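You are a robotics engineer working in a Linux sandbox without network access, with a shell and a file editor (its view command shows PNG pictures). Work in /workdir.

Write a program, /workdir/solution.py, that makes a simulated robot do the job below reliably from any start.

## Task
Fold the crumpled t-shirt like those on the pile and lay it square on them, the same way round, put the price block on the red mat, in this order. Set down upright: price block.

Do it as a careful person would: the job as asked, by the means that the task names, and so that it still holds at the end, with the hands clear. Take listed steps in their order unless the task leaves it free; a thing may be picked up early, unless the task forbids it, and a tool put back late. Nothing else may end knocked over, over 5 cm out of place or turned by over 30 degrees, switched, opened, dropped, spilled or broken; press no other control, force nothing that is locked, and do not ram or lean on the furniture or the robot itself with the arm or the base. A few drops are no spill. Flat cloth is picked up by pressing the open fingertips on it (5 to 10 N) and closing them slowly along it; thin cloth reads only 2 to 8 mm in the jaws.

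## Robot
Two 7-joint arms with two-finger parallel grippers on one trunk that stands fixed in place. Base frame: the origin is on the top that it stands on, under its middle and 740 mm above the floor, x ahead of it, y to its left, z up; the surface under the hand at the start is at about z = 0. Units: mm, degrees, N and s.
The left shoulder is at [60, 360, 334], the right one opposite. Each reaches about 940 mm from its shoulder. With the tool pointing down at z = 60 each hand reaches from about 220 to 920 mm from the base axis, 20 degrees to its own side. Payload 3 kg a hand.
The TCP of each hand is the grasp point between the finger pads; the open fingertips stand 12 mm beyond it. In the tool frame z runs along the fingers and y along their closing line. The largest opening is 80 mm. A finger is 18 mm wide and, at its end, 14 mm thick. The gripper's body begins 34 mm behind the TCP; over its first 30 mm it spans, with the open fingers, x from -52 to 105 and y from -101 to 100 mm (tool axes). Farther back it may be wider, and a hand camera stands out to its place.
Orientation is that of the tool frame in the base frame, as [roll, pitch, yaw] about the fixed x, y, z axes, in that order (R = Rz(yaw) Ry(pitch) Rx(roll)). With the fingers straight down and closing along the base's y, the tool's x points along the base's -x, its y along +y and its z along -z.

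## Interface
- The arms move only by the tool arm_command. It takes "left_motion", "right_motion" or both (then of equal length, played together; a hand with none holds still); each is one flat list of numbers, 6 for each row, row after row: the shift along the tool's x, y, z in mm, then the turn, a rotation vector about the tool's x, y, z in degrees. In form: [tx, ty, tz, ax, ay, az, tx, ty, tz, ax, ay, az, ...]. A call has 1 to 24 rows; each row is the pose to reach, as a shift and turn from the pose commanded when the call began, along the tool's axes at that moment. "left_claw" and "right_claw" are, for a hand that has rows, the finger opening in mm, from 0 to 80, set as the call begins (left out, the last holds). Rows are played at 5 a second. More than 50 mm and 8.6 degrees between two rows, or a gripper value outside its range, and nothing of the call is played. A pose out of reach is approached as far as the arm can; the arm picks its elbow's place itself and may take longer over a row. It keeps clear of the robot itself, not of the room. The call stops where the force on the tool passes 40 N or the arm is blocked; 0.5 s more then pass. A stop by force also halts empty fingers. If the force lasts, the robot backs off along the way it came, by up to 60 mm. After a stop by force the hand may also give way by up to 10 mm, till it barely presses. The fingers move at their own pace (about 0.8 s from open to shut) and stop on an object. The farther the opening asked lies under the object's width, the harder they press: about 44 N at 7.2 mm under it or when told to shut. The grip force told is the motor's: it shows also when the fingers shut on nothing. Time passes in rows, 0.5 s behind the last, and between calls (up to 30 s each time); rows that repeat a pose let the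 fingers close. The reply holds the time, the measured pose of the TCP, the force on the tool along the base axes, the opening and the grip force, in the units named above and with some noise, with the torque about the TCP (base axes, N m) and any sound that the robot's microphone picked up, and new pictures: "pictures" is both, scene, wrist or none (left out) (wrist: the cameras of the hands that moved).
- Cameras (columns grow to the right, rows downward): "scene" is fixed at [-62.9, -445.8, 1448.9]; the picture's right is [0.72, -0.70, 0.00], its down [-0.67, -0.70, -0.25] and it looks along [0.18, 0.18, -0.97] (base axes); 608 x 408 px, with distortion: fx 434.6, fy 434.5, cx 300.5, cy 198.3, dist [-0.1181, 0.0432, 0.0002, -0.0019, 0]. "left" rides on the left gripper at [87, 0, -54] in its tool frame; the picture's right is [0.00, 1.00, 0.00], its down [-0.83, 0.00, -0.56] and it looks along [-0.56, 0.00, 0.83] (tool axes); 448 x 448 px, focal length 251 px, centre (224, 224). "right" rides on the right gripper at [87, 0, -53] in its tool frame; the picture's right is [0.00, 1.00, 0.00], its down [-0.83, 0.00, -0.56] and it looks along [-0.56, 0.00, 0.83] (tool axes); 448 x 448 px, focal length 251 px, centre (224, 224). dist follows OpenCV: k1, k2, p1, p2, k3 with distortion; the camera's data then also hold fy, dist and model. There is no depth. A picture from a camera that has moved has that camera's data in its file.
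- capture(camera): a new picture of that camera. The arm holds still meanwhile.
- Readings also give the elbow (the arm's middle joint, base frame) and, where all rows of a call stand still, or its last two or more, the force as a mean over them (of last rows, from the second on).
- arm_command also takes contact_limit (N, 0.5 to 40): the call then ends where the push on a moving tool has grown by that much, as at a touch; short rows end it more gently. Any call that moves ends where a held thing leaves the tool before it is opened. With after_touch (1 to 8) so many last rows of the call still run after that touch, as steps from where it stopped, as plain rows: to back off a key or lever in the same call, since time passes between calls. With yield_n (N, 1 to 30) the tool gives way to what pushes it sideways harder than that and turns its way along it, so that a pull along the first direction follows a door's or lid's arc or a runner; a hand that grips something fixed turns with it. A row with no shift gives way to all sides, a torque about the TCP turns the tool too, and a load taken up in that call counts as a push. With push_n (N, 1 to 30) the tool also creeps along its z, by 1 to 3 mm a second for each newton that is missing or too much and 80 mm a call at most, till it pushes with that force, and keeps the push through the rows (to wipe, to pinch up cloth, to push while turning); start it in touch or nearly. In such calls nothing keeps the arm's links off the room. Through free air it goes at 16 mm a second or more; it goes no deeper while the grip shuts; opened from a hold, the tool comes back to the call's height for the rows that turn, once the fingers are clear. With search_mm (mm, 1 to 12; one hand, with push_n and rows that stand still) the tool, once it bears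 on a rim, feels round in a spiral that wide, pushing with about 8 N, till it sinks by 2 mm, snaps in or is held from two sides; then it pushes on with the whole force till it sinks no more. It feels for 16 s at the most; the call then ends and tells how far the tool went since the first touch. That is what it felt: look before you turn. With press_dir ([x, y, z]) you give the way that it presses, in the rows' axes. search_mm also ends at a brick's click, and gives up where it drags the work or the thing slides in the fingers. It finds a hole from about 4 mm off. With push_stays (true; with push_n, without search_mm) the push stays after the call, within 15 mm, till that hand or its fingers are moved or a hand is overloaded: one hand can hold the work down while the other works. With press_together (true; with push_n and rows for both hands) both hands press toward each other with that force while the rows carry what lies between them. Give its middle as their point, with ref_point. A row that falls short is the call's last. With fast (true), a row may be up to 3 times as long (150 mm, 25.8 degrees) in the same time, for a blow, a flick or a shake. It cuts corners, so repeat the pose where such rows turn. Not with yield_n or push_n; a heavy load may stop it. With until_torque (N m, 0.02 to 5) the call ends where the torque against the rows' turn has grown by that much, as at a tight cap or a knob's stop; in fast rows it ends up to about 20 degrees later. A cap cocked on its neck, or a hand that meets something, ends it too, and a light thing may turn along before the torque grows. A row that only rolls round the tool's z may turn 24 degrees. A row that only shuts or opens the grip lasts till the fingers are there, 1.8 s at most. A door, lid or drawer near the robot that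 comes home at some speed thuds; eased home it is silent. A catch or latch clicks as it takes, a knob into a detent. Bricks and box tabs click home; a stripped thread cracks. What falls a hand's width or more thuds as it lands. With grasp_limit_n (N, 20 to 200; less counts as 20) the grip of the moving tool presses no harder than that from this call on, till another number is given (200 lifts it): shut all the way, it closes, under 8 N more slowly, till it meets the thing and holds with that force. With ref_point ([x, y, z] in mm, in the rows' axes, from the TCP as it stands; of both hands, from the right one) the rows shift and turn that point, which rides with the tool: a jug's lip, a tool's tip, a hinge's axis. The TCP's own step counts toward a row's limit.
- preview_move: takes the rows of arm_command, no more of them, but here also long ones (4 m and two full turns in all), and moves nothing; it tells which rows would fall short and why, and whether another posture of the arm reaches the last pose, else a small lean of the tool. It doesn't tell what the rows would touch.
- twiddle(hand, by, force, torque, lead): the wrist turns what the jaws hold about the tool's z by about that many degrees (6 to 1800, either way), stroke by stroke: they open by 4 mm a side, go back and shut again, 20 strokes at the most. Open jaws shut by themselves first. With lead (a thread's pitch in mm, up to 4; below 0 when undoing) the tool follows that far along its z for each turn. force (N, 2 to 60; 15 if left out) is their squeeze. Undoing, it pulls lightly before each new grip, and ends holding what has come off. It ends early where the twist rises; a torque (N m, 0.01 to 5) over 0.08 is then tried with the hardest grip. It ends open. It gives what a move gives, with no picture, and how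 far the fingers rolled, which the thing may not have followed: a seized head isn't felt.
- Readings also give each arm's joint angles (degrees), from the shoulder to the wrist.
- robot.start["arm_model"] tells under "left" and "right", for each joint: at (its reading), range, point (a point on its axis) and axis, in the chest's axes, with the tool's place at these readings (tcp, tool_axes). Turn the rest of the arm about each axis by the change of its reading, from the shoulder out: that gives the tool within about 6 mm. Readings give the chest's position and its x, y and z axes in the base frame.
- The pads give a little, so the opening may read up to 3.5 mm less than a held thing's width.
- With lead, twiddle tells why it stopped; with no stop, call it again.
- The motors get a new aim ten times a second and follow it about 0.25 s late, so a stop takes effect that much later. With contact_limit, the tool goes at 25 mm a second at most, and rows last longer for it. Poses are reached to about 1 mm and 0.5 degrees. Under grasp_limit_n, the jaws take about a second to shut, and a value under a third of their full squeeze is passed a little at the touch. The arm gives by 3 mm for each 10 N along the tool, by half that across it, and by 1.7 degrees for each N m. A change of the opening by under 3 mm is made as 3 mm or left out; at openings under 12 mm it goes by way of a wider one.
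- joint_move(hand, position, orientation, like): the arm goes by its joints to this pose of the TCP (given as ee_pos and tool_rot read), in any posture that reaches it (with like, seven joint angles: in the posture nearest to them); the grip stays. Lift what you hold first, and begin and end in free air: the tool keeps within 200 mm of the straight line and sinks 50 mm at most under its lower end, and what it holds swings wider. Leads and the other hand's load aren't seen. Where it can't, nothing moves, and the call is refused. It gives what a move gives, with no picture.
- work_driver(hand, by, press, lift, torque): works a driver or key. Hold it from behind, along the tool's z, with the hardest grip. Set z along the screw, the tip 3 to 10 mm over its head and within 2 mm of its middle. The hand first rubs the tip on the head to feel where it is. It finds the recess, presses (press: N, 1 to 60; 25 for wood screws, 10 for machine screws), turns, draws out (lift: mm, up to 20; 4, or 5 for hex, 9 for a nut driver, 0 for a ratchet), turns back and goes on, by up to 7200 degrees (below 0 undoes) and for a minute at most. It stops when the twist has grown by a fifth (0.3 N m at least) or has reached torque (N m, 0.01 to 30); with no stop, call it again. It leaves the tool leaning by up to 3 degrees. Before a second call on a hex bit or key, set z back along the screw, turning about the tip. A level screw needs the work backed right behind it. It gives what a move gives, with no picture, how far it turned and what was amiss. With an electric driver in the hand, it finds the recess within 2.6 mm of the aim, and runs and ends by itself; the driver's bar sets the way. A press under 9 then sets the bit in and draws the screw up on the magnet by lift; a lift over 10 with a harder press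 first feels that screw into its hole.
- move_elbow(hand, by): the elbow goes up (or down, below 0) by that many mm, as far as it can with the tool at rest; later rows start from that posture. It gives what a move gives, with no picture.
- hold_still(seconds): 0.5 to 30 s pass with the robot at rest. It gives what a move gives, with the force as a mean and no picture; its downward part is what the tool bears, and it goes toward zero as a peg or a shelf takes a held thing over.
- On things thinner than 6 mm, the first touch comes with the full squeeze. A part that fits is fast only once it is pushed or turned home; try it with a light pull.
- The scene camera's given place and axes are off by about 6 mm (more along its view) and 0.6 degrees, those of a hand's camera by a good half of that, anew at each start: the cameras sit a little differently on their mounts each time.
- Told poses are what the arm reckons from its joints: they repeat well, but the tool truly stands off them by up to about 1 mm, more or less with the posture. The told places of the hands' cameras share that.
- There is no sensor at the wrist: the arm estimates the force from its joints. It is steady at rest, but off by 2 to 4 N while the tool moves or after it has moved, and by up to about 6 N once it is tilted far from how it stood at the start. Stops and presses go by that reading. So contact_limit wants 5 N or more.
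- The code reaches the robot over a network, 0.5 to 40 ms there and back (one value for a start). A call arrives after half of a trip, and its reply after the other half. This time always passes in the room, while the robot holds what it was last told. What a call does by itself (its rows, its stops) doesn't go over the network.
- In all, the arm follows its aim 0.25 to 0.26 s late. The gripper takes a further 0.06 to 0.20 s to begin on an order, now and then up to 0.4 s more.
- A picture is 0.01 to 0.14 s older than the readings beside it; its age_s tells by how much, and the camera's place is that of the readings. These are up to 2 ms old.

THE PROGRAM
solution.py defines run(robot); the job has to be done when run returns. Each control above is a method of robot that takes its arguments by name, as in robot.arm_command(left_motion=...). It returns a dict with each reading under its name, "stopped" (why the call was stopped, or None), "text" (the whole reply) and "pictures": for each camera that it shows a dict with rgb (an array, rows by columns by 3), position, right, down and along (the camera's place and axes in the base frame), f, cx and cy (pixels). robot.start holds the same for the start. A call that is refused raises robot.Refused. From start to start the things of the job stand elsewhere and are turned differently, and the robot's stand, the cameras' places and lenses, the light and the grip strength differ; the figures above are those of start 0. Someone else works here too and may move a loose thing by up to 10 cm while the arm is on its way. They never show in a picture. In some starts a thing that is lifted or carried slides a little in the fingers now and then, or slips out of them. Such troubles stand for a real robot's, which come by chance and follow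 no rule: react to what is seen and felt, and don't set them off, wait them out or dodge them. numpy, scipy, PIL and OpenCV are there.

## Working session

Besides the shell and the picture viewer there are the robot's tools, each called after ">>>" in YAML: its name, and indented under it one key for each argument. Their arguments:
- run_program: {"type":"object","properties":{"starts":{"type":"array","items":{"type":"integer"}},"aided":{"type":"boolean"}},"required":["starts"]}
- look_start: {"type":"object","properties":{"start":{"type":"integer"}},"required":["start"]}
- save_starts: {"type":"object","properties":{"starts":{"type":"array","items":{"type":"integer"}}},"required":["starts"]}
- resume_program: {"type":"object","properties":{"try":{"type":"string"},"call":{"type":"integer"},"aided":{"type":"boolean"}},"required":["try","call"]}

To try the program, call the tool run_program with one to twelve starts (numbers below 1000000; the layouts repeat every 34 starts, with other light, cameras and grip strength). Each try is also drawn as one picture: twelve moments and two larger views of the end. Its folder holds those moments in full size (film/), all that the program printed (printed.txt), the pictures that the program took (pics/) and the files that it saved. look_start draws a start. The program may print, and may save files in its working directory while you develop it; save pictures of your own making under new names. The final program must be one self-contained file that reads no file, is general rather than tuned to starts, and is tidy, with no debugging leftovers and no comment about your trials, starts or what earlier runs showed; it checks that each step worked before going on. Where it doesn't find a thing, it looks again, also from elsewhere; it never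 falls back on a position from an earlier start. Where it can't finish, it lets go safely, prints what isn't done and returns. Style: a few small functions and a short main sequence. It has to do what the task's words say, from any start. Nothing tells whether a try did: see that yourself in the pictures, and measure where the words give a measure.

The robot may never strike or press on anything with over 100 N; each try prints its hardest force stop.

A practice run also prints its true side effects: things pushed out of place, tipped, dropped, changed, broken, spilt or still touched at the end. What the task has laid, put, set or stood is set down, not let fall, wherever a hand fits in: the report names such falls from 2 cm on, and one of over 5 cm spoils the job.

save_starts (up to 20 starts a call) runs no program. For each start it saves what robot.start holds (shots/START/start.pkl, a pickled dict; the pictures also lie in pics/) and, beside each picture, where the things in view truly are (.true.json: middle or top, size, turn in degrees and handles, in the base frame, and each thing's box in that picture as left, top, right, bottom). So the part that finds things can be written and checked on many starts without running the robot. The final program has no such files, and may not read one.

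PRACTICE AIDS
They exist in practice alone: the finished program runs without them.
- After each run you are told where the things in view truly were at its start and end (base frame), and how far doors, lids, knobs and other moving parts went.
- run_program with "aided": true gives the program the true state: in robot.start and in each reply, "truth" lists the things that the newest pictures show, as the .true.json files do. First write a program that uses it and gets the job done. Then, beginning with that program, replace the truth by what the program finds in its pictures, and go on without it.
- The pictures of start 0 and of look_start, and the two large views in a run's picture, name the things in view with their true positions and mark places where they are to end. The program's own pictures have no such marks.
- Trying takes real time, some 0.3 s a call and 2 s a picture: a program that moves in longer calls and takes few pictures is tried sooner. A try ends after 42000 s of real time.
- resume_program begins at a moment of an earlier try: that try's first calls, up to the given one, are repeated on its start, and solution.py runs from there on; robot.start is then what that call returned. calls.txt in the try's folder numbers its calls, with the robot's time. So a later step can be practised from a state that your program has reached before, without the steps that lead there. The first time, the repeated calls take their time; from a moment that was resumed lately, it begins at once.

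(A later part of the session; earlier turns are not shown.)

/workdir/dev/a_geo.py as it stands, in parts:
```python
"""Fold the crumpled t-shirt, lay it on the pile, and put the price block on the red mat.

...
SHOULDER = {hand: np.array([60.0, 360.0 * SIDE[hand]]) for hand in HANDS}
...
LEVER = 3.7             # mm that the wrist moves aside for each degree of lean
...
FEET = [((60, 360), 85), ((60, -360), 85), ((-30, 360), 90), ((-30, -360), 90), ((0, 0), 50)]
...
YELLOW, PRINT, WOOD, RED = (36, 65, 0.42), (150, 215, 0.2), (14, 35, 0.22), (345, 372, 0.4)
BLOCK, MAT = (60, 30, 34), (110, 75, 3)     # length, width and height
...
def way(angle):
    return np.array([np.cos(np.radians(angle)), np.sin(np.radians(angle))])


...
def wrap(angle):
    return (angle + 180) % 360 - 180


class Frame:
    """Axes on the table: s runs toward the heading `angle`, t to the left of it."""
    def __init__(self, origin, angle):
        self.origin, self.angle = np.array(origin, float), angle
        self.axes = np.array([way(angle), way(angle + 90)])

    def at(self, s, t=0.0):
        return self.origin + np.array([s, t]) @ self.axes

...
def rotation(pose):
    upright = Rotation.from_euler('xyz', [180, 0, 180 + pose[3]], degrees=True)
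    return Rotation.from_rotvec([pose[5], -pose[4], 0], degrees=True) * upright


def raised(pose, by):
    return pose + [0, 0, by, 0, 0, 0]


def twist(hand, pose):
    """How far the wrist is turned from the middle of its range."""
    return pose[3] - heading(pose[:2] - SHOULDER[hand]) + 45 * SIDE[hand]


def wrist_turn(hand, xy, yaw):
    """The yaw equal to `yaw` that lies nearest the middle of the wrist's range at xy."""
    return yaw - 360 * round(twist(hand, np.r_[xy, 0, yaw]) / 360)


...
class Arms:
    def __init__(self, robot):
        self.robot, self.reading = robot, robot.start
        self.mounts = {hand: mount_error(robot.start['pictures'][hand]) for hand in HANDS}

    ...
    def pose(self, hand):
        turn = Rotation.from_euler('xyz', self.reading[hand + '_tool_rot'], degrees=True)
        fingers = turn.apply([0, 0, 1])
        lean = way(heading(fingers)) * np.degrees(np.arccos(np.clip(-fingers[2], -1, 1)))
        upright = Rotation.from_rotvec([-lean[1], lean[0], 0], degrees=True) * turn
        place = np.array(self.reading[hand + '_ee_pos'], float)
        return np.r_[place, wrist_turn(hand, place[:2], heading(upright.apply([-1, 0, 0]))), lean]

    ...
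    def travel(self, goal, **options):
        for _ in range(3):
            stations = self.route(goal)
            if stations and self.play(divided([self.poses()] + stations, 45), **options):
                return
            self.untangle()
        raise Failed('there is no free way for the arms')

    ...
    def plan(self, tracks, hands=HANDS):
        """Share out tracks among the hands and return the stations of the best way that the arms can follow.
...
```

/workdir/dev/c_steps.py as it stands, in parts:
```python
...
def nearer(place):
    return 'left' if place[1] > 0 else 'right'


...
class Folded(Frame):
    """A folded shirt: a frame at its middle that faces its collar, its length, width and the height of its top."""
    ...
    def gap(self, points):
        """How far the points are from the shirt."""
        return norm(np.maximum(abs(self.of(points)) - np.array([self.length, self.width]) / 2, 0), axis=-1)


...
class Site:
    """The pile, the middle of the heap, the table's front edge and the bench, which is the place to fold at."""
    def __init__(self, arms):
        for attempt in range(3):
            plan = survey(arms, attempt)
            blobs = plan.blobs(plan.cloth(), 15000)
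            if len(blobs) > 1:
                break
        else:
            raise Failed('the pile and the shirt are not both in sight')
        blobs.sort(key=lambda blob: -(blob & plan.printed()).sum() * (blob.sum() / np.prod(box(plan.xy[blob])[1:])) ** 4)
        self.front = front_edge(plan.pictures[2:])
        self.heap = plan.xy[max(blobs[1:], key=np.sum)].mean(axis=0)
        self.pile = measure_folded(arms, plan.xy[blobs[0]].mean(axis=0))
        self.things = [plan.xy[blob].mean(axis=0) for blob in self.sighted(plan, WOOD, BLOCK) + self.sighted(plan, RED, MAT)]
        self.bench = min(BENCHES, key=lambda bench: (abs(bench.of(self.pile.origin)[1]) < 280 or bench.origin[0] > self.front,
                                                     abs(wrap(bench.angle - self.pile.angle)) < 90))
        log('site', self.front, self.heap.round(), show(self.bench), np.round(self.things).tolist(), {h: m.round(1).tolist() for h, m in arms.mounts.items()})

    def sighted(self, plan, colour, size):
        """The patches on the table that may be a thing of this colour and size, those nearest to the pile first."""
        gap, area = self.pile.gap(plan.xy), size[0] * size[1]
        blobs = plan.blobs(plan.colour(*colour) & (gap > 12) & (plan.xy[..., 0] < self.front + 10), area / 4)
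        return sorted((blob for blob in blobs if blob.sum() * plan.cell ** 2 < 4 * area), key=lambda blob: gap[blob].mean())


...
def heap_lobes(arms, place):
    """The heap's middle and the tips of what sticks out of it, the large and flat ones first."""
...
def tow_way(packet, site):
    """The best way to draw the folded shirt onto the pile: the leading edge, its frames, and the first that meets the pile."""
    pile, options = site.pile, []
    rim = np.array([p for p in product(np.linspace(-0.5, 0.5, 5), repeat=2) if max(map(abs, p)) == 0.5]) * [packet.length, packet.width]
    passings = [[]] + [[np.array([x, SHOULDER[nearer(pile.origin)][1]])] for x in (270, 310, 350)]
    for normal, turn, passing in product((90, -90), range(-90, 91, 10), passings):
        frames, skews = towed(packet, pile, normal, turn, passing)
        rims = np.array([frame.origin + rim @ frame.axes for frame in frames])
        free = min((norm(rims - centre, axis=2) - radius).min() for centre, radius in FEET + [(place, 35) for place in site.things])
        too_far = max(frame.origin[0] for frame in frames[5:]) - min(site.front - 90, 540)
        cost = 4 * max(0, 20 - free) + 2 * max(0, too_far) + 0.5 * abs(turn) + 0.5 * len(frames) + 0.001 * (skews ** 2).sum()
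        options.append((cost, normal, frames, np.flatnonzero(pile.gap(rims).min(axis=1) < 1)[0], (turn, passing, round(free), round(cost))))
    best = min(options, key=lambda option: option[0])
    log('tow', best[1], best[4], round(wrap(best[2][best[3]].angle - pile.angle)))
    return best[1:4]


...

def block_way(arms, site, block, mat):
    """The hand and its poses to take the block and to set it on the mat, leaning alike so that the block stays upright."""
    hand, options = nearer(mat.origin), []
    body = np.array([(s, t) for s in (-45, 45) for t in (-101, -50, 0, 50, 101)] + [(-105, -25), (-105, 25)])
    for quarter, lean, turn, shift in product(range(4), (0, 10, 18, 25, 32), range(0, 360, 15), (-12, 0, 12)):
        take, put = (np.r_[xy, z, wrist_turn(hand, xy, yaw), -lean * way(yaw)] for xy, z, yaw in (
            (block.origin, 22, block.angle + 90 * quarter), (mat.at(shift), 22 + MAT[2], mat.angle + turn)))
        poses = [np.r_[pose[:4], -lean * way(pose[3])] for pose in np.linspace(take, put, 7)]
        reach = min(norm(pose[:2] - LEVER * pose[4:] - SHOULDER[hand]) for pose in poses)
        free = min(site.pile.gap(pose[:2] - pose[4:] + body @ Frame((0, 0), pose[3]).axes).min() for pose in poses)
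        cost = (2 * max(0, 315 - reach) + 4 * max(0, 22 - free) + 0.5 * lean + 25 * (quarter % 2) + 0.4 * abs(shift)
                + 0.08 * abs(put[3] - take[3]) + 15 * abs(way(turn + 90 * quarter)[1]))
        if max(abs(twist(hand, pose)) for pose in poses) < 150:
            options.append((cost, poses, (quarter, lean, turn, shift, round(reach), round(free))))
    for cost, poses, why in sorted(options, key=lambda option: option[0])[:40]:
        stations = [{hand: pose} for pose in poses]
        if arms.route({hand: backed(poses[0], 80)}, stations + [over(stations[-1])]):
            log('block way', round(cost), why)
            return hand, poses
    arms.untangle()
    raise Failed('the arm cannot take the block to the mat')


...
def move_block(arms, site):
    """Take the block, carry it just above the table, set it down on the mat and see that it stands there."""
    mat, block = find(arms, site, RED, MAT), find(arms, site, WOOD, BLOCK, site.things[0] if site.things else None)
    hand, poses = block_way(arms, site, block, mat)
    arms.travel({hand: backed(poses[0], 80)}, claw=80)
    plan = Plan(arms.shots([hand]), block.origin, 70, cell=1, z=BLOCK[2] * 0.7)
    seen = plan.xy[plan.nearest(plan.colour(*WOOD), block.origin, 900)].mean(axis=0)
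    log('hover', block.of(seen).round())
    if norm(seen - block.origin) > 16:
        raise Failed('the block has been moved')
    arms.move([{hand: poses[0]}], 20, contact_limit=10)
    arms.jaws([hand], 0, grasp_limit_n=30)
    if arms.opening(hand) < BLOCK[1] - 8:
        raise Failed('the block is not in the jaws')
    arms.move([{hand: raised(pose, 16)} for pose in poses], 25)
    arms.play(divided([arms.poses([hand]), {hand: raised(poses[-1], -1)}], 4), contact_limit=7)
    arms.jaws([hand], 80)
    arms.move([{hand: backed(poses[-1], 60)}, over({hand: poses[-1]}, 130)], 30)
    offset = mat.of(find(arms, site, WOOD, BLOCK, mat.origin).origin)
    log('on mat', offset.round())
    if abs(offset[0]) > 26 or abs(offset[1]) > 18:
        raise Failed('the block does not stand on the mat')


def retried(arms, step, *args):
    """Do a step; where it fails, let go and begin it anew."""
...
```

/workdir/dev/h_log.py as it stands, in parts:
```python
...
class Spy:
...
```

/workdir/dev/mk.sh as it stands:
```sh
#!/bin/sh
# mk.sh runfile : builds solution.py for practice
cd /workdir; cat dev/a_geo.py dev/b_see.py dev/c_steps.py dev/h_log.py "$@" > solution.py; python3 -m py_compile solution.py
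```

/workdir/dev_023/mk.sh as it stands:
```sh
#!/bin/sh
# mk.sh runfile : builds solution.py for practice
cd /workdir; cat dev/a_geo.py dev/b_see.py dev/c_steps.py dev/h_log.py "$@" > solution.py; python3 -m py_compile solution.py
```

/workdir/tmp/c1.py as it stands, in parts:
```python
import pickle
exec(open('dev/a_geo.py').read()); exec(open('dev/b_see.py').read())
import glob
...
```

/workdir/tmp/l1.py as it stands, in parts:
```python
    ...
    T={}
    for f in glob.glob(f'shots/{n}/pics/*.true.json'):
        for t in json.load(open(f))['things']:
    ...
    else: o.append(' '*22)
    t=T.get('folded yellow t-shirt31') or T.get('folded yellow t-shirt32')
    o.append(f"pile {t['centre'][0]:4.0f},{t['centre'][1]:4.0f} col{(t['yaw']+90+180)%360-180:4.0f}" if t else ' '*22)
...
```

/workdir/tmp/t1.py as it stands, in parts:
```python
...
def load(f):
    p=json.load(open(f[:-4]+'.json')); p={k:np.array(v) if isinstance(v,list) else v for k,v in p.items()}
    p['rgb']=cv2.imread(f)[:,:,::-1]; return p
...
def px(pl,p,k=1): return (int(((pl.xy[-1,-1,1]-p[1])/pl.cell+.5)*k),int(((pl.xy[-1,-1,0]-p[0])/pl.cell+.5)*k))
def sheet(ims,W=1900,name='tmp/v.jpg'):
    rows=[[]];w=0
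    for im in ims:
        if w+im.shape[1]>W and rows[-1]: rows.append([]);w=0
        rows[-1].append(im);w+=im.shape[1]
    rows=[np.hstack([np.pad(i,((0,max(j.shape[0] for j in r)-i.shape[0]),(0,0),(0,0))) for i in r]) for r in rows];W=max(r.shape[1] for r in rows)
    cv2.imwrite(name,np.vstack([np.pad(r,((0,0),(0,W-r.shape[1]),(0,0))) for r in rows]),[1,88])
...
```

```bash
cd /workdir; cat > tmp/w2.py <<'E'
import json,glob,time
exec(open('dev/a_geo.py').read()); exec(open('dev/b_see.py').read()); exec(open('dev/c_steps.py').read())
out=[]
def log(*a): out.append(' '.join(map(str,a)))
def fake(x,y,a,l=225,w=185):
    p = Folded.__new__(Folded); Frame.__init__(p, (x, y), a); p.length, p.width, p.top = l, w, 42; return p
class A:
    def route(s,*a): return True
ims=[]
for n in range(34):
    T={}
    for f in glob.glob(f'shots/{n}/pics/*.true.json'):
        for t in json.load(open(f))['things']: T[t['name']]=t
    if 'folded yellow t-shirt' not in T or n in (9,10,12,23,25): continue
    t=T['folded yellow t-shirt']; site=Site.__new__(Site); site.pile=fake(*t['centre'][:2],wrap(t['yaw']+90))
    b,m=T['price block'],T['red mat']; site.things=[np.array(b['centre'][:2]),np.array(m['top'][:2])]
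    B=t['centre'][1]>0; site.front=m['top'][0]+95 if B else 680
    packet=fake(255,0,180,222,180) if B else fake(510,0,0,222,180)
    out.clear(); t0=time.time(); normal,frames,on=tow_way(packet,site); t1=time.time()
    hand,poses=block_way(A(),site,Frame(site.things[0],b['yaw']),Frame(site.things[1],m['yaw']))
    print(n,*out,round(t1-t0,1),round(time.time()-t1,1))
    im=np.full((230,330,3),255,np.uint8); sg=1 if B else -1
    P=lambda p:(int(300-sg*p[1]*.3-30),int(200-p[0]*.3+0))
    def rect(f,l,w,c): cv2.polylines(im,[np.array([P(f.at(a*l/2,b*w/2)) for a,b in((1,1),(1,-1),(-1,-1),(-1,1))])],True,c)
    for c,r in FEET: cv2.circle(im,P(c),int(r*.3),(0,0,0))
    for f in frames[::7]: rect(f,222,180,(200,160,0)); cv2.circle(im,P(f.at(0,75*np.sign(normal))),2,(255,0,0),-1)
    rect(site.pile,229,189,(0,0,255)); rect(Frame(site.things[1],m['yaw']),110,75,(0,0,160)); rect(Frame(site.things[0],b['yaw']),60,30,(0,100,160))
    for p in (poses[0],poses[-1]): rect(Frame(p[:2]-p[4:],p[3]),90,202,(0,160,0))
    cv2.line(im,P((site.front,-300*sg)),P((site.front,900*sg)),(0,0,0)); cv2.putText(im,str(n),(2,14),0,.5,(0,0,0)); ims.append(im)
while len(ims)%5: ims.append(ims[0]*0)
cv2.imwrite('tmp/v.jpg',np.vstack([np.hstack(ims[i:i+5]) for i in range(0,len(ims),5)]))
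E
python3 tmp/w2.py
```

```text
2 tow -90 (90, [array([350., 360.])], -32, 370) 41 block way 5 (0, 0, 0, 0, 381, 82) 0.4 0.6
4 tow -90 (-30, [], 34, 56) -44 block way 29 (2, 32, 330, 0, 331, 22) 0.4 0.6
5 tow -90 (20, [array([350., 360.])], -5, 157) 6 block way 24 (0, 0, 120, 12, 388, 23) 0.4 0.6
6 tow -90 (-20, [], 1, 120) -33 block way 37 (0, 32, 315, 0, 321, 21) 0.4 0.6
7 tow -90 (70, [array([270., 360.])], -13, 280) 12 block way 23 (2, 10, 300, 0, 418, 29) 0.4 0.6
8 tow -90 (-30, [], 50, 52) -43 block way 18 (0, 32, 0, 0, 335, 45) 0.4 0.6
14 tow -90 (0, [], 104, 30) 0 block way 20 (2, 32, 0, 0, 335, 43) 0.4 0.6
15 tow -90 (-20, [], 26, 47) -42 block way 21 (0, 32, 0, 0, 335, 54) 0.4 0.7
16 tow -90 (-10, [], 19, 45) -23 block way 58 (1, 32, 300, 12, 318, 23) 0.4 0.6
17 tow -90 (70, [array([350., 360.])], -6, 208) 42 block way 71 (0, 32, 315, 12, 505, 14) 0.4 0.6
18 tow -90 (0, [], 10, 76) 8 block way 109 (0, 32, 0, 0, 335, 0) 0.4 0.7
19 tow -90 (0, [], 49, 31) 9 block way 92 (2, 32, 0, 0, 335, 4) 0.4 0.7
20 tow -90 (80, [], -37, 389) 12 block way 20 (2, 18, 345, 0, 326, 24) 0.4 0.7
21 tow -90 (30, [array([350., 360.])], 1, 139) 23 block way 16 (0, 18, 195, 0, 395, 24) 0.4 0.7
24 tow -90 (60, [array([270., 360.])], -13, 285) -6 block way 15 (2, 0, 120, 0, 381, 29) 0.4 0.7
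27 tow -90 (20, [array([310., 360.])], -17, 202) 27 block way 34 (2, 32, 225, 0, 373, 22) 0.4 0.6
28 tow -90 (60, [array([350., 360.])], -17, 242) 16 block way 38 (0, 32, 315, 0, 498, 20) 0.4 0.6
29 tow -90 (-30, [], 46, 51) -44 block way 17 (2, 32, 0, 0, 335, 55) 0.4 0.7
30 tow -90 (-20, [], 57, 45) -30 block way 41 (2, 32, 300, 12, 318, 23) 0.4 0.6
31 tow -90 (60, [array([350., 360.])], -29, 312) 13 block way 6 (0, 0, 180, 0, 381, 91) 0.4 0.6
32 tow -90 (0, [array([310., 360.])], 7, 90) -5 block way 90 (0, 0, 0, 0, 381, 0) 0.4 0.6
33 tow -90 (10, [array([350., 360.])], -2, 138) 12 block way 64 (0, 32, 270, 0, 511, 14) 0.4 0.6
```

View /workdir/tmp/v.jpg

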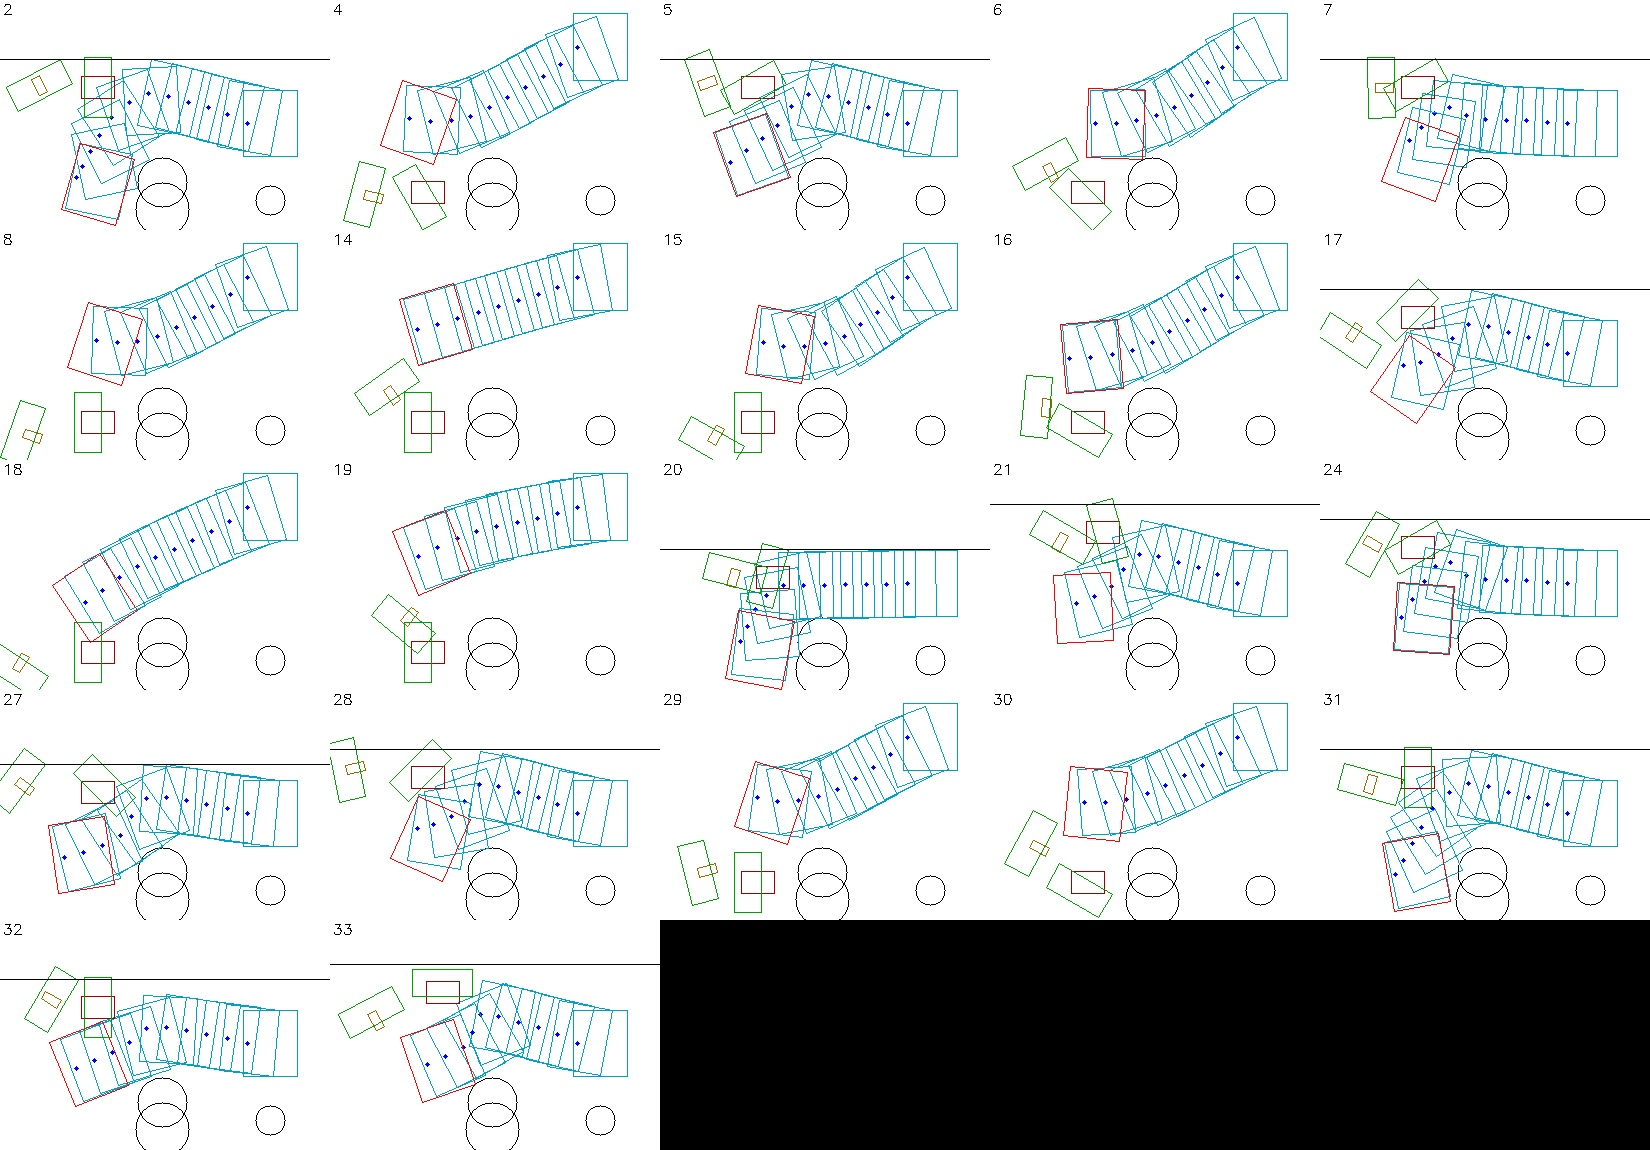

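```bash
cd /workdir; python3 - <<'E'
s=open('dev/c_steps.py').read()
s=s.replace("""self.things = [plan.xy[blob].mean(axis=0) for blob in self.sighted(plan, WOOD, BLOCK) + self.sighted(plan, RED, MAT)]""","""self.blocks = [plan.xy[blob].mean(axis=0) for blob in self.sighted(plan, WOOD, BLOCK)[:1]]""")
s=s.replace("np.round(self.things)","np.round(self.blocks)").replace("for place in site.things]","for place in site.blocks]")
s=s.replace("site.things[0] if site.things else None)","*site.blocks)")
a=s.index("def block_way"); b=s.index("    for cost, poses, why in")
s=s[:a]+'''def body_gap(pose, pile):
    """How far the gripper's body stays from the pile with the folded shirt on it."""
    corners = np.array([(x, y, -34) for x in (-45, 0, 45) for y in (-101, -50, 0, 50, 101)] + [(105, y, -34) for y in (-25, 25)])
    places = pose[:3] + rotation(pose).apply(corners)
    return np.hypot(pile.gap(places[:, :2]), np.maximum(places[:, 2] - pile.top - 25, 0)).min()


def block_way(arms, site, block, mat):
    """The hand and its poses to take the block and to set it on the mat, leaning alike so that the block stays upright."""
    hand, options = nearer(mat.origin), []
    for quarter, lean, turn, shift in product(range(4), (0, 12, 22, 30, 38, 46), range(0, 360, 15), (-14, 0, 14)):
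        take, put = (np.r_[xy, z, wrist_turn(hand, xy, yaw)] for xy, z, yaw in (
            (block.origin, 25, block.angle + 90 * quarter), (mat.at(shift), 25 + MAT[2], mat.angle + turn)))
        poses = [np.r_[pose, -lean * way(pose[3])] for pose in np.linspace(take, put, 7)]
        reach = min(norm(pose[:2] - LEVER * pose[4:] - SHOULDER[hand]) for pose in poses)
        if reach > 280 and max(abs(twist(hand, pose)) for pose in poses) < 150:
            free = min(body_gap(raised(pose, 16 * (0 < i < 6)), site.pile) for i, pose in enumerate(poses))
            cost = (2 * max(0, 315 - reach) + 5 * max(0, 22 - free) + 0.015 * lean ** 2 + 25 * (quarter % 2) + 0.4 * abs(shift)
                    + 0.08 * abs(put[3] - take[3]) + 15 * abs(way(turn + 90 * quarter)[1]))
            options.append((cost, poses, (quarter, lean, turn, shift, round(reach), round(free))))
'''+s[b:]
open('dev/c_steps.py','w').write(s)
s=open('tmp/w2.py').read()
s=s.replace("    B=t[","    site.blocks=site.things[:1]; B=t[")
open('tmp/w2.py','w').write(s)
E
python3 tmp/w2.py | cut -c1-140
cat > dev/r5.py <<'E'
def run(robot):
    robot = Spy(robot); arms = Arms(robot)
    site = Site(arms)
    heap_lobes(arms, site.heap)
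    retried(arms, move_block, site)
    arms.travel({})
E
dev/mk.sh dev/r5.py
```

```text
2 tow -90 (90, [], -9, 306) 15 block way 5 (0, 0, 0, 0, 381, 83) 0.5 0.7
4 tow -90 (-30, [], 34, 56) -44 block way 30 (2, 30, 315, 0, 315, 36) 0.4 0.5
5 tow -90 (40, [array([350., 360.])], 20, 105) -23 block way 19 (0, 0, 120, 0, 381, 22) 0.3 0.7
6 tow -90 (-20, [], 1, 120) -33 block way 25 (0, 30, 0, 14, 342, 22) 0.5 0.5
7 tow -90 (90, [], 20, 200) 9 block way 20 (2, 12, 300, 0, 426, 29) 0.5 1.0
8 tow -90 (-30, [], 50, 52) -43 block way 15 (0, 30, 0, 0, 328, 44) 0.4 0.6
14 tow -90 (0, [], 104, 30) 0 block way 18 (2, 30, 0, 0, 328, 34) 0.5 0.5
15 tow -90 (-20, [], 26, 47) -42 block way 18 (0, 30, 0, 0, 328, 54) 0.5 0.5
16 tow -90 (-10, [], 19, 45) -23 block way 35 (0, 38, 315, 0, 342, 24) 0.4 0.5
17 tow -90 (80, [], 15, 162) 25 block way 31 (2, 22, 300, 14, 470, 22) 0.5 1.2
18 tow -90 (0, [], 48, 37) 8 block way 40 (0, 38, 300, 14, 338, 27) 0.5 0.5
19 tow -90 (0, [], 49, 31) 9 block way 18 (2, 30, 0, 0, 328, 40) 0.4 0.5
20 tow -90 (80, [], -37, 389) 12 block way 16 (2, 22, 0, 0, 327, 23) 0.5 0.6
21 tow -90 (50, [], 20, 116) -16 block way 7 (0, 12, 180, 0, 384, 22) 0.5 1.0
24 tow -90 (80, [array([310., 360.])], 13, 234) -6 block way 14 (0, 12, 315, 0, 425, 22) 0.5 1.2
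27 tow -90 (50, [array([310., 360.])], 32, 113) -11 block way 22 (2, 22, 300, 0, 422, 24) 0.5 1.0
28 tow -90 (80, [], 16, 175) 10 block way 24 (2, 22, 240, 0, 423, 23) 0.4 1.0
29 tow -90 (-30, [], 46, 51) -44 block way 15 (2, 30, 0, 0, 328, 54) 0.4 0.6
30 tow -90 (-20, [], 57, 45) -30 block way 34 (2, 38, 330, 0, 353, 24) 0.4 0.5
31 tow -90 (70, [array([270., 360.])], 7, 228) -13 block way 6 (0, 0, 180, 0, 381, 92) 0.3 0.7
32 tow -90 (10, [array([350., 360.])], 25, 48) -1 block way 25 (0, 22, 285, 0, 459, 25) 0.3 0.8
33 tow -90 (10, [array([350., 360.])], -2, 138) 12 block way 14 (0, 12, 315, 0, 442, 22) 0.4 1.0
```

>>> run_program:
  starts: [18,19,0,3,22,32,2,27,20,33,9,12]
  aided: true

```text
start 18: the program crashed; ended at 216 s after 257 calls; force stops 0; side effects: none; picture: runs/028_start18/film.png
truly, at the start (base frame, mm): yellow t-shirt middle [228.0, -106.0, 28.0], its own corners (two of the hem, then the upper outer ends) [[177.0, -65.0, 2.0], [169.0, -156.0, 2.0], [185.0, -193.0, 1.0], [220.0, -13.0, 1.0]], the middle of its top edge [311.0, -165.0, 2.0], 21% lying open; price block middle [-10.0, -831.0, 17.0], turned -147.0 degrees; red mat top [25.0, -575.0, 3.0], turned -90.0 degrees; folded yellow t-shirt middle [199.0, -587.0, 31.0], turned -122.0 degrees; folded yellow t-shirt middle [207.0, -584.0, 10.0], turned -124.0 degrees
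truly, at the end (base frame, mm): yellow t-shirt middle [228.0, -106.0, 28.0], its own corners (two of the hem, then the upper outer ends) [[177.0, -65.0, 2.0], [169.0, -156.0, 2.0], [185.0, -193.0, 1.0], [220.0, -13.0, 1.0]], the middle of its top edge [311.0, -165.0, 2.0], 21% lying open; price block middle [-10.0, -831.0, 17.0], turned -147.0 degrees; red mat top [25.0, -575.0, 3.0], turned -90.0 degrees
Traceback (most recent call last):
  File "solution.py", line 934, in run
    retried(arms, move_block, site)
    ~~~~~~~^^^^^^^^^^^^^^^^^^^^^^^^
  File "solution.py", line 886, in retried
    return step(arms, *args)
  File "solution.py", line 860, in move_block
    mat, block = find(arms, site, RED, MAT), find(arms, site, WOOD, BLOCK, *site.blocks)
                 ~~~~^^^^^^^^^^^^^^^^^^^^^^
  File "solution.py", line 812, in find
    plan = Plan(overhead(arms, place, 240, sides=[0]), place, 170, cell=1, z=size[2])
                ~~~~~~~~^^^^^^^^^^^^^^^^^^^^^^^^^^^^^
  File "solution.py", line 437, in overhead
    arms.travel(leaned({hand: np.r_[xy, z, wrist_turn(hand, xy, out), -16 * way(out)]}))
    ~~~~~~~~~~~^^^^^^^^^^^^^^^^^^^^^^^^^^^^^^^^^^^^^^^^^^^^^^^^^^^^^^^^^^^^^^^^^^^^^^^^^
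  File "solution.py", line 219, in travel
    raise Failed('there is no free way for the arms')
<run_path>.Failed: there is no free way for the arms

start 19: the program crashed; ended at 218 s after 257 calls; force stops 0; side effects: none; picture: runs/028_start19/film.png
truly, at the start (base frame, mm): yellow t-shirt middle [235.0, -67.0, 28.0], its own corners (two of the hem, then the upper outer ends) [[173.0, -47.0, 2.0], [198.0, -135.0, 2.0], [227.0, -164.0, 1.0], [195.0, 17.0, 1.0]], the middle of its top edge [334.0, -92.0, 2.0], 21% lying open; price block middle [144.0, -635.0, 17.0], turned 40.0 degrees; red mat top [25.0, -575.0, 3.0], turned -90.0 degrees; folded yellow t-shirt middle [349.0, -563.0, 31.0], turned -109.0 degrees; folded yellow t-shirt middle [358.0, -561.0, 10.0], turned -112.0 degrees
truly, at the end (base frame, mm): yellow t-shirt middle [235.0, -67.0, 28.0], its own corners (two of the hem, then the upper outer ends) [[173.0, -47.0, 2.0], [198.0, -135.0, 2.0], [227.0, -164.0, 1.0], [195.0, 17.0, 1.0]], the middle of its top edge [334.0, -92.0, 2.0], 21% lying open; price block middle [144.0, -635.0, 17.0], turned 40.0 degrees; red mat top [25.0, -575.0, 3.0], turned -90.0 degrees
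Traceback (most recent call last):
  File "solution.py", line 934, in run
    retried(arms, move_block, site)
    ~~~~~~~^^^^^^^^^^^^^^^^^^^^^^^^
  File "solution.py", line 886, in retried
    return step(arms, *args)
  File "solution.py", line 860, in move_block
    mat, block = find(arms, site, RED, MAT), find(arms, site, WOOD, BLOCK, *site.blocks)
                 ~~~~^^^^^^^^^^^^^^^^^^^^^^
  File "solution.py", line 812, in find
    plan = Plan(overhead(arms, place, 240, sides=[0]), place, 170, cell=1, z=size[2])
                ~~~~~~~~^^^^^^^^^^^^^^^^^^^^^^^^^^^^^
  File "solution.py", line 437, in overhead
    arms.travel(leaned({hand: np.r_[xy, z, wrist_turn(hand, xy, out), -16 * way(out)]}))
    ~~~~~~~~~~~^^^^^^^^^^^^^^^^^^^^^^^^^^^^^^^^^^^^^^^^^^^^^^^^^^^^^^^^^^^^^^^^^^^^^^^^^
  File "solution.py", line 219, in travel
    raise Failed('there is no free way for the arms')
<run_path>.Failed: there is no free way for the arms

start 0: the program crashed; ended at 211 s after 257 calls; force stops 0; side effects: none; picture: runs/028_start0/film.png
truly, at the start (base frame, mm): yellow t-shirt middle [201.0, -65.0, 28.0], its own corners (two of the hem, then the upper outer ends) [[136.0, -63.0, 2.0], [184.0, -141.0, 2.0], [220.0, -160.0, 1.0], [139.0, 4.0, 1.0]], the middle of its top edge [303.0, -62.0, 2.0], 20% lying open; price block middle [71.0, -716.0, 17.0], turned -60.0 degrees; red mat top [25.0, -575.0, 3.0], turned -90.0 degrees
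truly, at the end (base frame, mm): yellow t-shirt middle [201.0, -65.0, 28.0], its own corners (two of the hem, then the upper outer ends) [[136.0, -63.0, 2.0], [184.0, -141.0, 2.0], [220.0, -160.0, 1.0], [139.0, 4.0, 1.0]], the middle of its top edge [303.0, -62.0, 2.0], 20% lying open; price block middle [71.0, -716.0, 17.0], turned -60.0 degrees; red mat top [25.0, -575.0, 3.0], turned -90.0 degrees
Traceback (most recent call last):
  File "solution.py", line 934, in run
    retried(arms, move_block, site)
    ~~~~~~~^^^^^^^^^^^^^^^^^^^^^^^^
  File "solution.py", line 886, in retried
    return step(arms, *args)
  File "solution.py", line 860, in move_block
    mat, block = find(arms, site, RED, MAT), find(arms, site, WOOD, BLOCK, *site.blocks)
                 ~~~~^^^^^^^^^^^^^^^^^^^^^^
  File "solution.py", line 812, in find
    plan = Plan(overhead(arms, place, 240, sides=[0]), place, 170, cell=1, z=size[2])
                ~~~~~~~~^^^^^^^^^^^^^^^^^^^^^^^^^^^^^
  File "solution.py", line 437, in overhead
    arms.travel(leaned({hand: np.r_[xy, z, wrist_turn(hand, xy, out), -16 * way(out)]}))
    ~~~~~~~~~~~^^^^^^^^^^^^^^^^^^^^^^^^^^^^^^^^^^^^^^^^^^^^^^^^^^^^^^^^^^^^^^^^^^^^^^^^^
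  File "solution.py", line 219, in travel
    raise Failed('there is no free way for the arms')
<run_path>.Failed: there is no free way for the arms

start 3: the program crashed; ended at 202 s after 257 calls; force stops 0; side effects: none; picture: runs/028_start3/film.png
truly, at the start (base frame, mm): yellow t-shirt middle [166.0, -113.0, 28.0], its own corners (two of the hem, then the upper outer ends) [[109.0, -80.0, 2.0], [114.0, -171.0, 2.0], [137.0, -206.0, 1.0], [145.0, -22.0, 1.0]], the middle of its top edge [256.0, -159.0, 2.0], 20% lying open; price block middle [132.0, -719.0, 17.0], turned -151.0 degrees; red mat top [25.0, -575.0, 3.0], turned -90.0 degrees
truly, at the end (base frame, mm): yellow t-shirt middle [166.0, -113.0, 28.0], its own corners (two of the hem, then the upper outer ends) [[109.0, -80.0, 2.0], [114.0, -171.0, 2.0], [137.0, -206.0, 1.0], [145.0, -22.0, 1.0]], the middle of its top edge [256.0, -159.0, 2.0], 20% lying open; price block middle [132.0, -719.0, 17.0], turned -151.0 degrees; red mat top [25.0, -575.0, 3.0], turned -90.0 degrees
Traceback (most recent call last):
  File "solution.py", line 934, in run
    retried(arms, move_block, site)
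    ~~~~~~~^^^^^^^^^^^^^^^^^^^^^^^^
  File "solution.py", line 886, in retried
    return step(arms, *args)
  File "solution.py", line 860, in move_block
    mat, block = find(arms, site, RED, MAT), find(arms, site, WOOD, BLOCK, *site.blocks)
                 ~~~~^^^^^^^^^^^^^^^^^^^^^^
  File "solution.py", line 812, in find
    plan = Plan(overhead(arms, place, 240, sides=[0]), place, 170, cell=1, z=size[2])
                ~~~~~~~~^^^^^^^^^^^^^^^^^^^^^^^^^^^^^
  File "solution.py", line 437, in overhead
    arms.travel(leaned({hand: np.r_[xy, z, wrist_turn(hand, xy, out), -16 * way(out)]}))
    ~~~~~~~~~~~^^^^^^^^^^^^^^^^^^^^^^^^^^^^^^^^^^^^^^^^^^^^^^^^^^^^^^^^^^^^^^^^^^^^^^^^^
  File "solution.py", line 219, in travel
    raise Failed('there is no free way for the arms')
<run_path>.Failed: there is no free way for the arms

start 22: the program crashed; ended at 208 s after 257 calls; force stops 0; side effects: none; picture: runs/028_start22/film.png
truly, at the start (base frame, mm): yellow t-shirt middle [247.0, -140.0, 28.0], its own corners (two of the hem, then the upper outer ends) [[182.0, -143.0, 2.0], [236.0, -217.0, 2.0], [273.0, -233.0, 1.0], [180.0, -75.0, 1.0]], the middle of its top edge [349.0, -129.0, 2.0], 21% lying open; price block middle [24.0, -717.0, 17.0], turned -107.0 degrees; red mat top [25.0, -575.0, 3.0], turned -90.0 degrees
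truly, at the end (base frame, mm): yellow t-shirt middle [247.0, -140.0, 28.0], its own corners (two of the hem, then the upper outer ends) [[182.0, -143.0, 2.0], [236.0, -217.0, 2.0], [273.0, -233.0, 1.0], [180.0, -75.0, 1.0]], the middle of its top edge [349.0, -129.0, 2.0], 21% lying open; price block middle [24.0, -717.0, 17.0], turned -107.0 degrees; red mat top [25.0, -575.0, 3.0], turned -90.0 degrees
Traceback (most recent call last):
  File "solution.py", line 934, in run
    retried(arms, move_block, site)
    ~~~~~~~^^^^^^^^^^^^^^^^^^^^^^^^
  File "solution.py", line 886, in retried
    return step(arms, *args)
  File "solution.py", line 860, in move_block
    mat, block = find(arms, site, RED, MAT), find(arms, site, WOOD, BLOCK, *site.blocks)
                 ~~~~^^^^^^^^^^^^^^^^^^^^^^
  File "solution.py", line 812, in find
    plan = Plan(overhead(arms, place, 240, sides=[0]), place, 170, cell=1, z=size[2])
                ~~~~~~~~^^^^^^^^^^^^^^^^^^^^^^^^^^^^^
  File "solution.py", line 437, in overhead
    arms.travel(leaned({hand: np.r_[xy, z, wrist_turn(hand, xy, out), -16 * way(out)]}))
    ~~~~~~~~~~~^^^^^^^^^^^^^^^^^^^^^^^^^^^^^^^^^^^^^^^^^^^^^^^^^^^^^^^^^^^^^^^^^^^^^^^^^
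  File "solution.py", line 219, in travel
    raise Failed('there is no free way for the arms')
<run_path>.Failed: there is no free way for the arms

start 32: the program ran to its end; ended at 62 s after 53 calls; force stops 0; side effects: none; picture: runs/028_start32/film.png
truly, at the start (base frame, mm): yellow t-shirt middle [263.0, 155.0, 28.0], its own corners (two of the hem, then the upper outer ends) [[328.0, 156.0, 2.0], [276.0, 231.0, 2.0], [239.0, 249.0, 1.0], [328.0, 89.0, 1.0]], the middle of its top edge [161.0, 146.0, 2.0], 20% lying open; price block middle [401.0, 729.0, 17.0], turned 59.0 degrees; red mat top [375.0, 575.0, 3.0], turned 90.0 degrees; folded yellow t-shirt middle [186.0, 603.0, 31.0], turned 112.0 degrees
truly, at the end (base frame, mm): yellow t-shirt middle [263.0, 155.0, 28.0], its own corners (two of the hem, then the upper outer ends) [[328.0, 156.0, 2.0], [276.0, 231.0, 2.0], [239.0, 249.0, 1.0], [328.0, 89.0, 1.0]], the middle of its top edge [161.0, 146.0, 2.0], 20% lying open; price block middle [374.0, 576.0, 20.0], turned -15.0 degrees; red mat top [375.0, 575.0, 3.0], turned 90.0 degrees

start 2: the program ran to its end; ended at 68 s after 53 calls; force stops 0; side effects: none; picture: runs/028_start2/film.png
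truly, at the start (base frame, mm): yellow t-shirt middle [143.0, 95.0, 28.0], its own corners (two of the hem, then the upper outer ends) [[208.0, 103.0, 2.0], [148.0, 172.0, 2.0], [109.0, 186.0, 1.0], [215.0, 36.0, 1.0]], the middle of its top edge [43.0, 75.0, 2.0], 21% lying open; price block middle [382.0, 768.0, 17.0], turned 27.0 degrees; red mat top [375.0, 575.0, 3.0], turned 90.0 degrees; folded yellow t-shirt middle [61.0, 572.0, 31.0], turned 77.0 degrees; folded yellow t-shirt middle [51.0, 573.0, 10.0], turned 74.0 degrees
truly, at the end (base frame, mm): yellow t-shirt middle [143.0, 95.0, 28.0], its own corners (two of the hem, then the upper outer ends) [[208.0, 103.0, 2.0], [148.0, 172.0, 2.0], [109.0, 186.0, 1.0], [215.0, 36.0, 1.0]], the middle of its top edge [43.0, 75.0, 2.0], 21% lying open; price block middle [374.0, 577.0, 20.0], turned 90.0 degrees; red mat top [375.0, 575.0, 3.0], turned 90.0 degrees

start 27: the program ran to its end; ended at 68 s after 53 calls; force stops 0; side effects: none; picture: runs/028_start27/film.png
truly, at the start (base frame, mm): yellow t-shirt middle [168.0, 60.0, 28.0], its own corners (two of the hem, then the upper outer ends) [[224.0, 27.0, 2.0], [218.0, 119.0, 2.0], [195.0, 152.0, 1.0], [190.0, -31.0, 1.0]], the middle of its top edge [76.0, 104.0, 2.0], 21% lying open; price block middle [345.0, 818.0, 17.0], turned -127.0 degrees; red mat top [325.0, 575.0, 3.0], turned 90.0 degrees; folded yellow t-shirt middle [127.0, 640.0, 31.0], turned 101.0 degrees; folded yellow t-shirt middle [116.0, 628.0, 10.0], turned 99.0 degrees
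truly, at the end (base frame, mm): yellow t-shirt middle [168.0, 60.0, 28.0], its own corners (two of the hem, then the upper outer ends) [[224.0, 27.0, 2.0], [218.0, 119.0, 2.0], [195.0, 152.0, 1.0], [190.0, -31.0, 1.0]], the middle of its top edge [76.0, 104.0, 2.0], 21% lying open; price block middle [326.0, 574.0, 20.0], turned -165.0 degrees; red mat top [325.0, 575.0, 3.0], turned 90.0 degrees

start 20: the program ran to its end; ended at 68 s after 54 calls; force stops 0; side effects: none; picture: runs/028_start20/film.png
truly, at the start (base frame, mm): yellow t-shirt middle [121.0, 106.0, 28.0], its own corners (two of the hem, then the upper outer ends) [[180.0, 79.0, 2.0], [167.0, 169.0, 2.0], [140.0, 201.0, 1.0], [152.0, 18.0, 1.0]], the middle of its top edge [26.0, 142.0, 2.0], 20% lying open; price block middle [273.0, 655.0, 17.0], turned 165.0 degrees; red mat top [275.0, 525.0, 3.0], turned 90.0 degrees; folded yellow t-shirt middle [43.0, 563.0, 31.0], turned 82.0 degrees; folded yellow t-shirt middle [33.0, 566.0, 10.0], turned 79.0 degrees
truly, at the end (base frame, mm): yellow t-shirt middle [121.0, 106.0, 28.0], its own corners (two of the hem, then the upper outer ends) [[180.0, 79.0, 2.0], [167.0, 169.0, 2.0], [140.0, 201.0, 1.0], [152.0, 18.0, 1.0]], the middle of its top edge [26.0, 142.0, 2.0], 20% lying open; price block middle [275.0, 526.0, 20.0], turned -105.0 degrees; red mat top [275.0, 525.0, 3.0], turned 90.0 degrees

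start 33: the program ran to its end; ended at 68 s after 53 calls; force stops 0; side effects: none; picture: runs/028_start33/film.png
truly, at the start (base frame, mm): yellow t-shirt middle [303.0, 66.0, 28.0], its own corners (two of the hem, then the upper outer ends) [[358.0, 30.0, 2.0], [357.0, 122.0, 2.0], [336.0, 157.0, 1.0], [320.0, -26.0, 1.0]], the middle of its top edge [214.0, 116.0, 2.0], 20% lying open; price block middle [331.0, 747.0, 17.0], turned 28.0 degrees; red mat top [425.0, 525.0, 3.0], turned 90.0 degrees; folded yellow t-shirt middle [204.0, 548.0, 31.0], turned 111.0 degrees; folded yellow t-shirt middle [196.0, 540.0, 10.0], turned 109.0 degrees
truly, at the end (base frame, mm): yellow t-shirt middle [303.0, 66.0, 28.0], its own corners (two of the hem, then the upper outer ends) [[358.0, 30.0, 2.0], [357.0, 122.0, 2.0], [336.0, 157.0, 1.0], [320.0, -26.0, 1.0]], the middle of its top edge [214.0, 116.0, 2.0], 20% lying open; price block middle [427.0, 524.0, 20.0], turned 30.0 degrees; red mat top [425.0, 525.0, 3.0], turned 90.0 degrees

start 9: the program ran to its end; ended at 90 s after 80 calls; force stops 0; side effects: none; picture: runs/028_start9/film.png
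truly, at the start (base frame, mm): yellow t-shirt middle [288.0, -385.0, 28.0], its own corners (two of the hem, then the upper outer ends) [[343.0, -421.0, 2.0], [342.0, -329.0, 2.0], [321.0, -294.0, 1.0], [306.0, -477.0, 1.0]], the middle of its top edge [199.0, -336.0, 2.0], 21% lying open; price block middle [453.0, 296.0, 17.0], turned 5.0 degrees; red mat top [425.0, 125.0, 3.0], turned 90.0 degrees
truly, at the end (base frame, mm): yellow t-shirt middle [288.0, -385.0, 28.0], its own corners (two of the hem, then the upper outer ends) [[343.0, -421.0, 2.0], [342.0, -329.0, 2.0], [321.0, -294.0, 1.0], [306.0, -477.0, 1.0]], the middle of its top edge [199.0, -336.0, 2.0], 21% lying open; price block middle [425.0, 125.0, 20.0], turned 15.0 degrees; red mat top [425.0, 125.0, 3.0], turned 90.0 degrees

start 12: the program ran to its end; ended at 54 s after 53 calls; force stops 0; side effects: none; picture: runs/028_start12/film.png
truly, at the start (base frame, mm): yellow t-shirt middle [315.0, -203.0, 28.0], its own corners (two of the hem, then the upper outer ends) [[366.0, -245.0, 2.0], [375.0, -153.0, 2.0], [358.0, -116.0, 1.0], [322.0, -296.0, 1.0]], the middle of its top edge [232.0, -144.0, 2.0], 20% lying open; price block middle [436.0, 358.0, 17.0], turned -60.0 degrees; red mat top [425.0, 225.0, 3.0], turned 90.0 degrees; folded yellow t-shirt middle [273.0, 151.0, 31.0], turned 83.0 degrees
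truly, at the end (base frame, mm): yellow t-shirt middle [315.0, -203.0, 28.0], its own corners (two of the hem, then the upper outer ends) [[366.0, -245.0, 2.0], [375.0, -153.0, 2.0], [358.0, -116.0, 1.0], [322.0, -296.0, 1.0]], the middle of its top edge [232.0, -144.0, 2.0], 20% lying open; price block middle [426.0, 225.0, 20.0], turned -90.0 degrees; red mat top [425.0, 225.0, 3.0], turned 90.0 degrees
```

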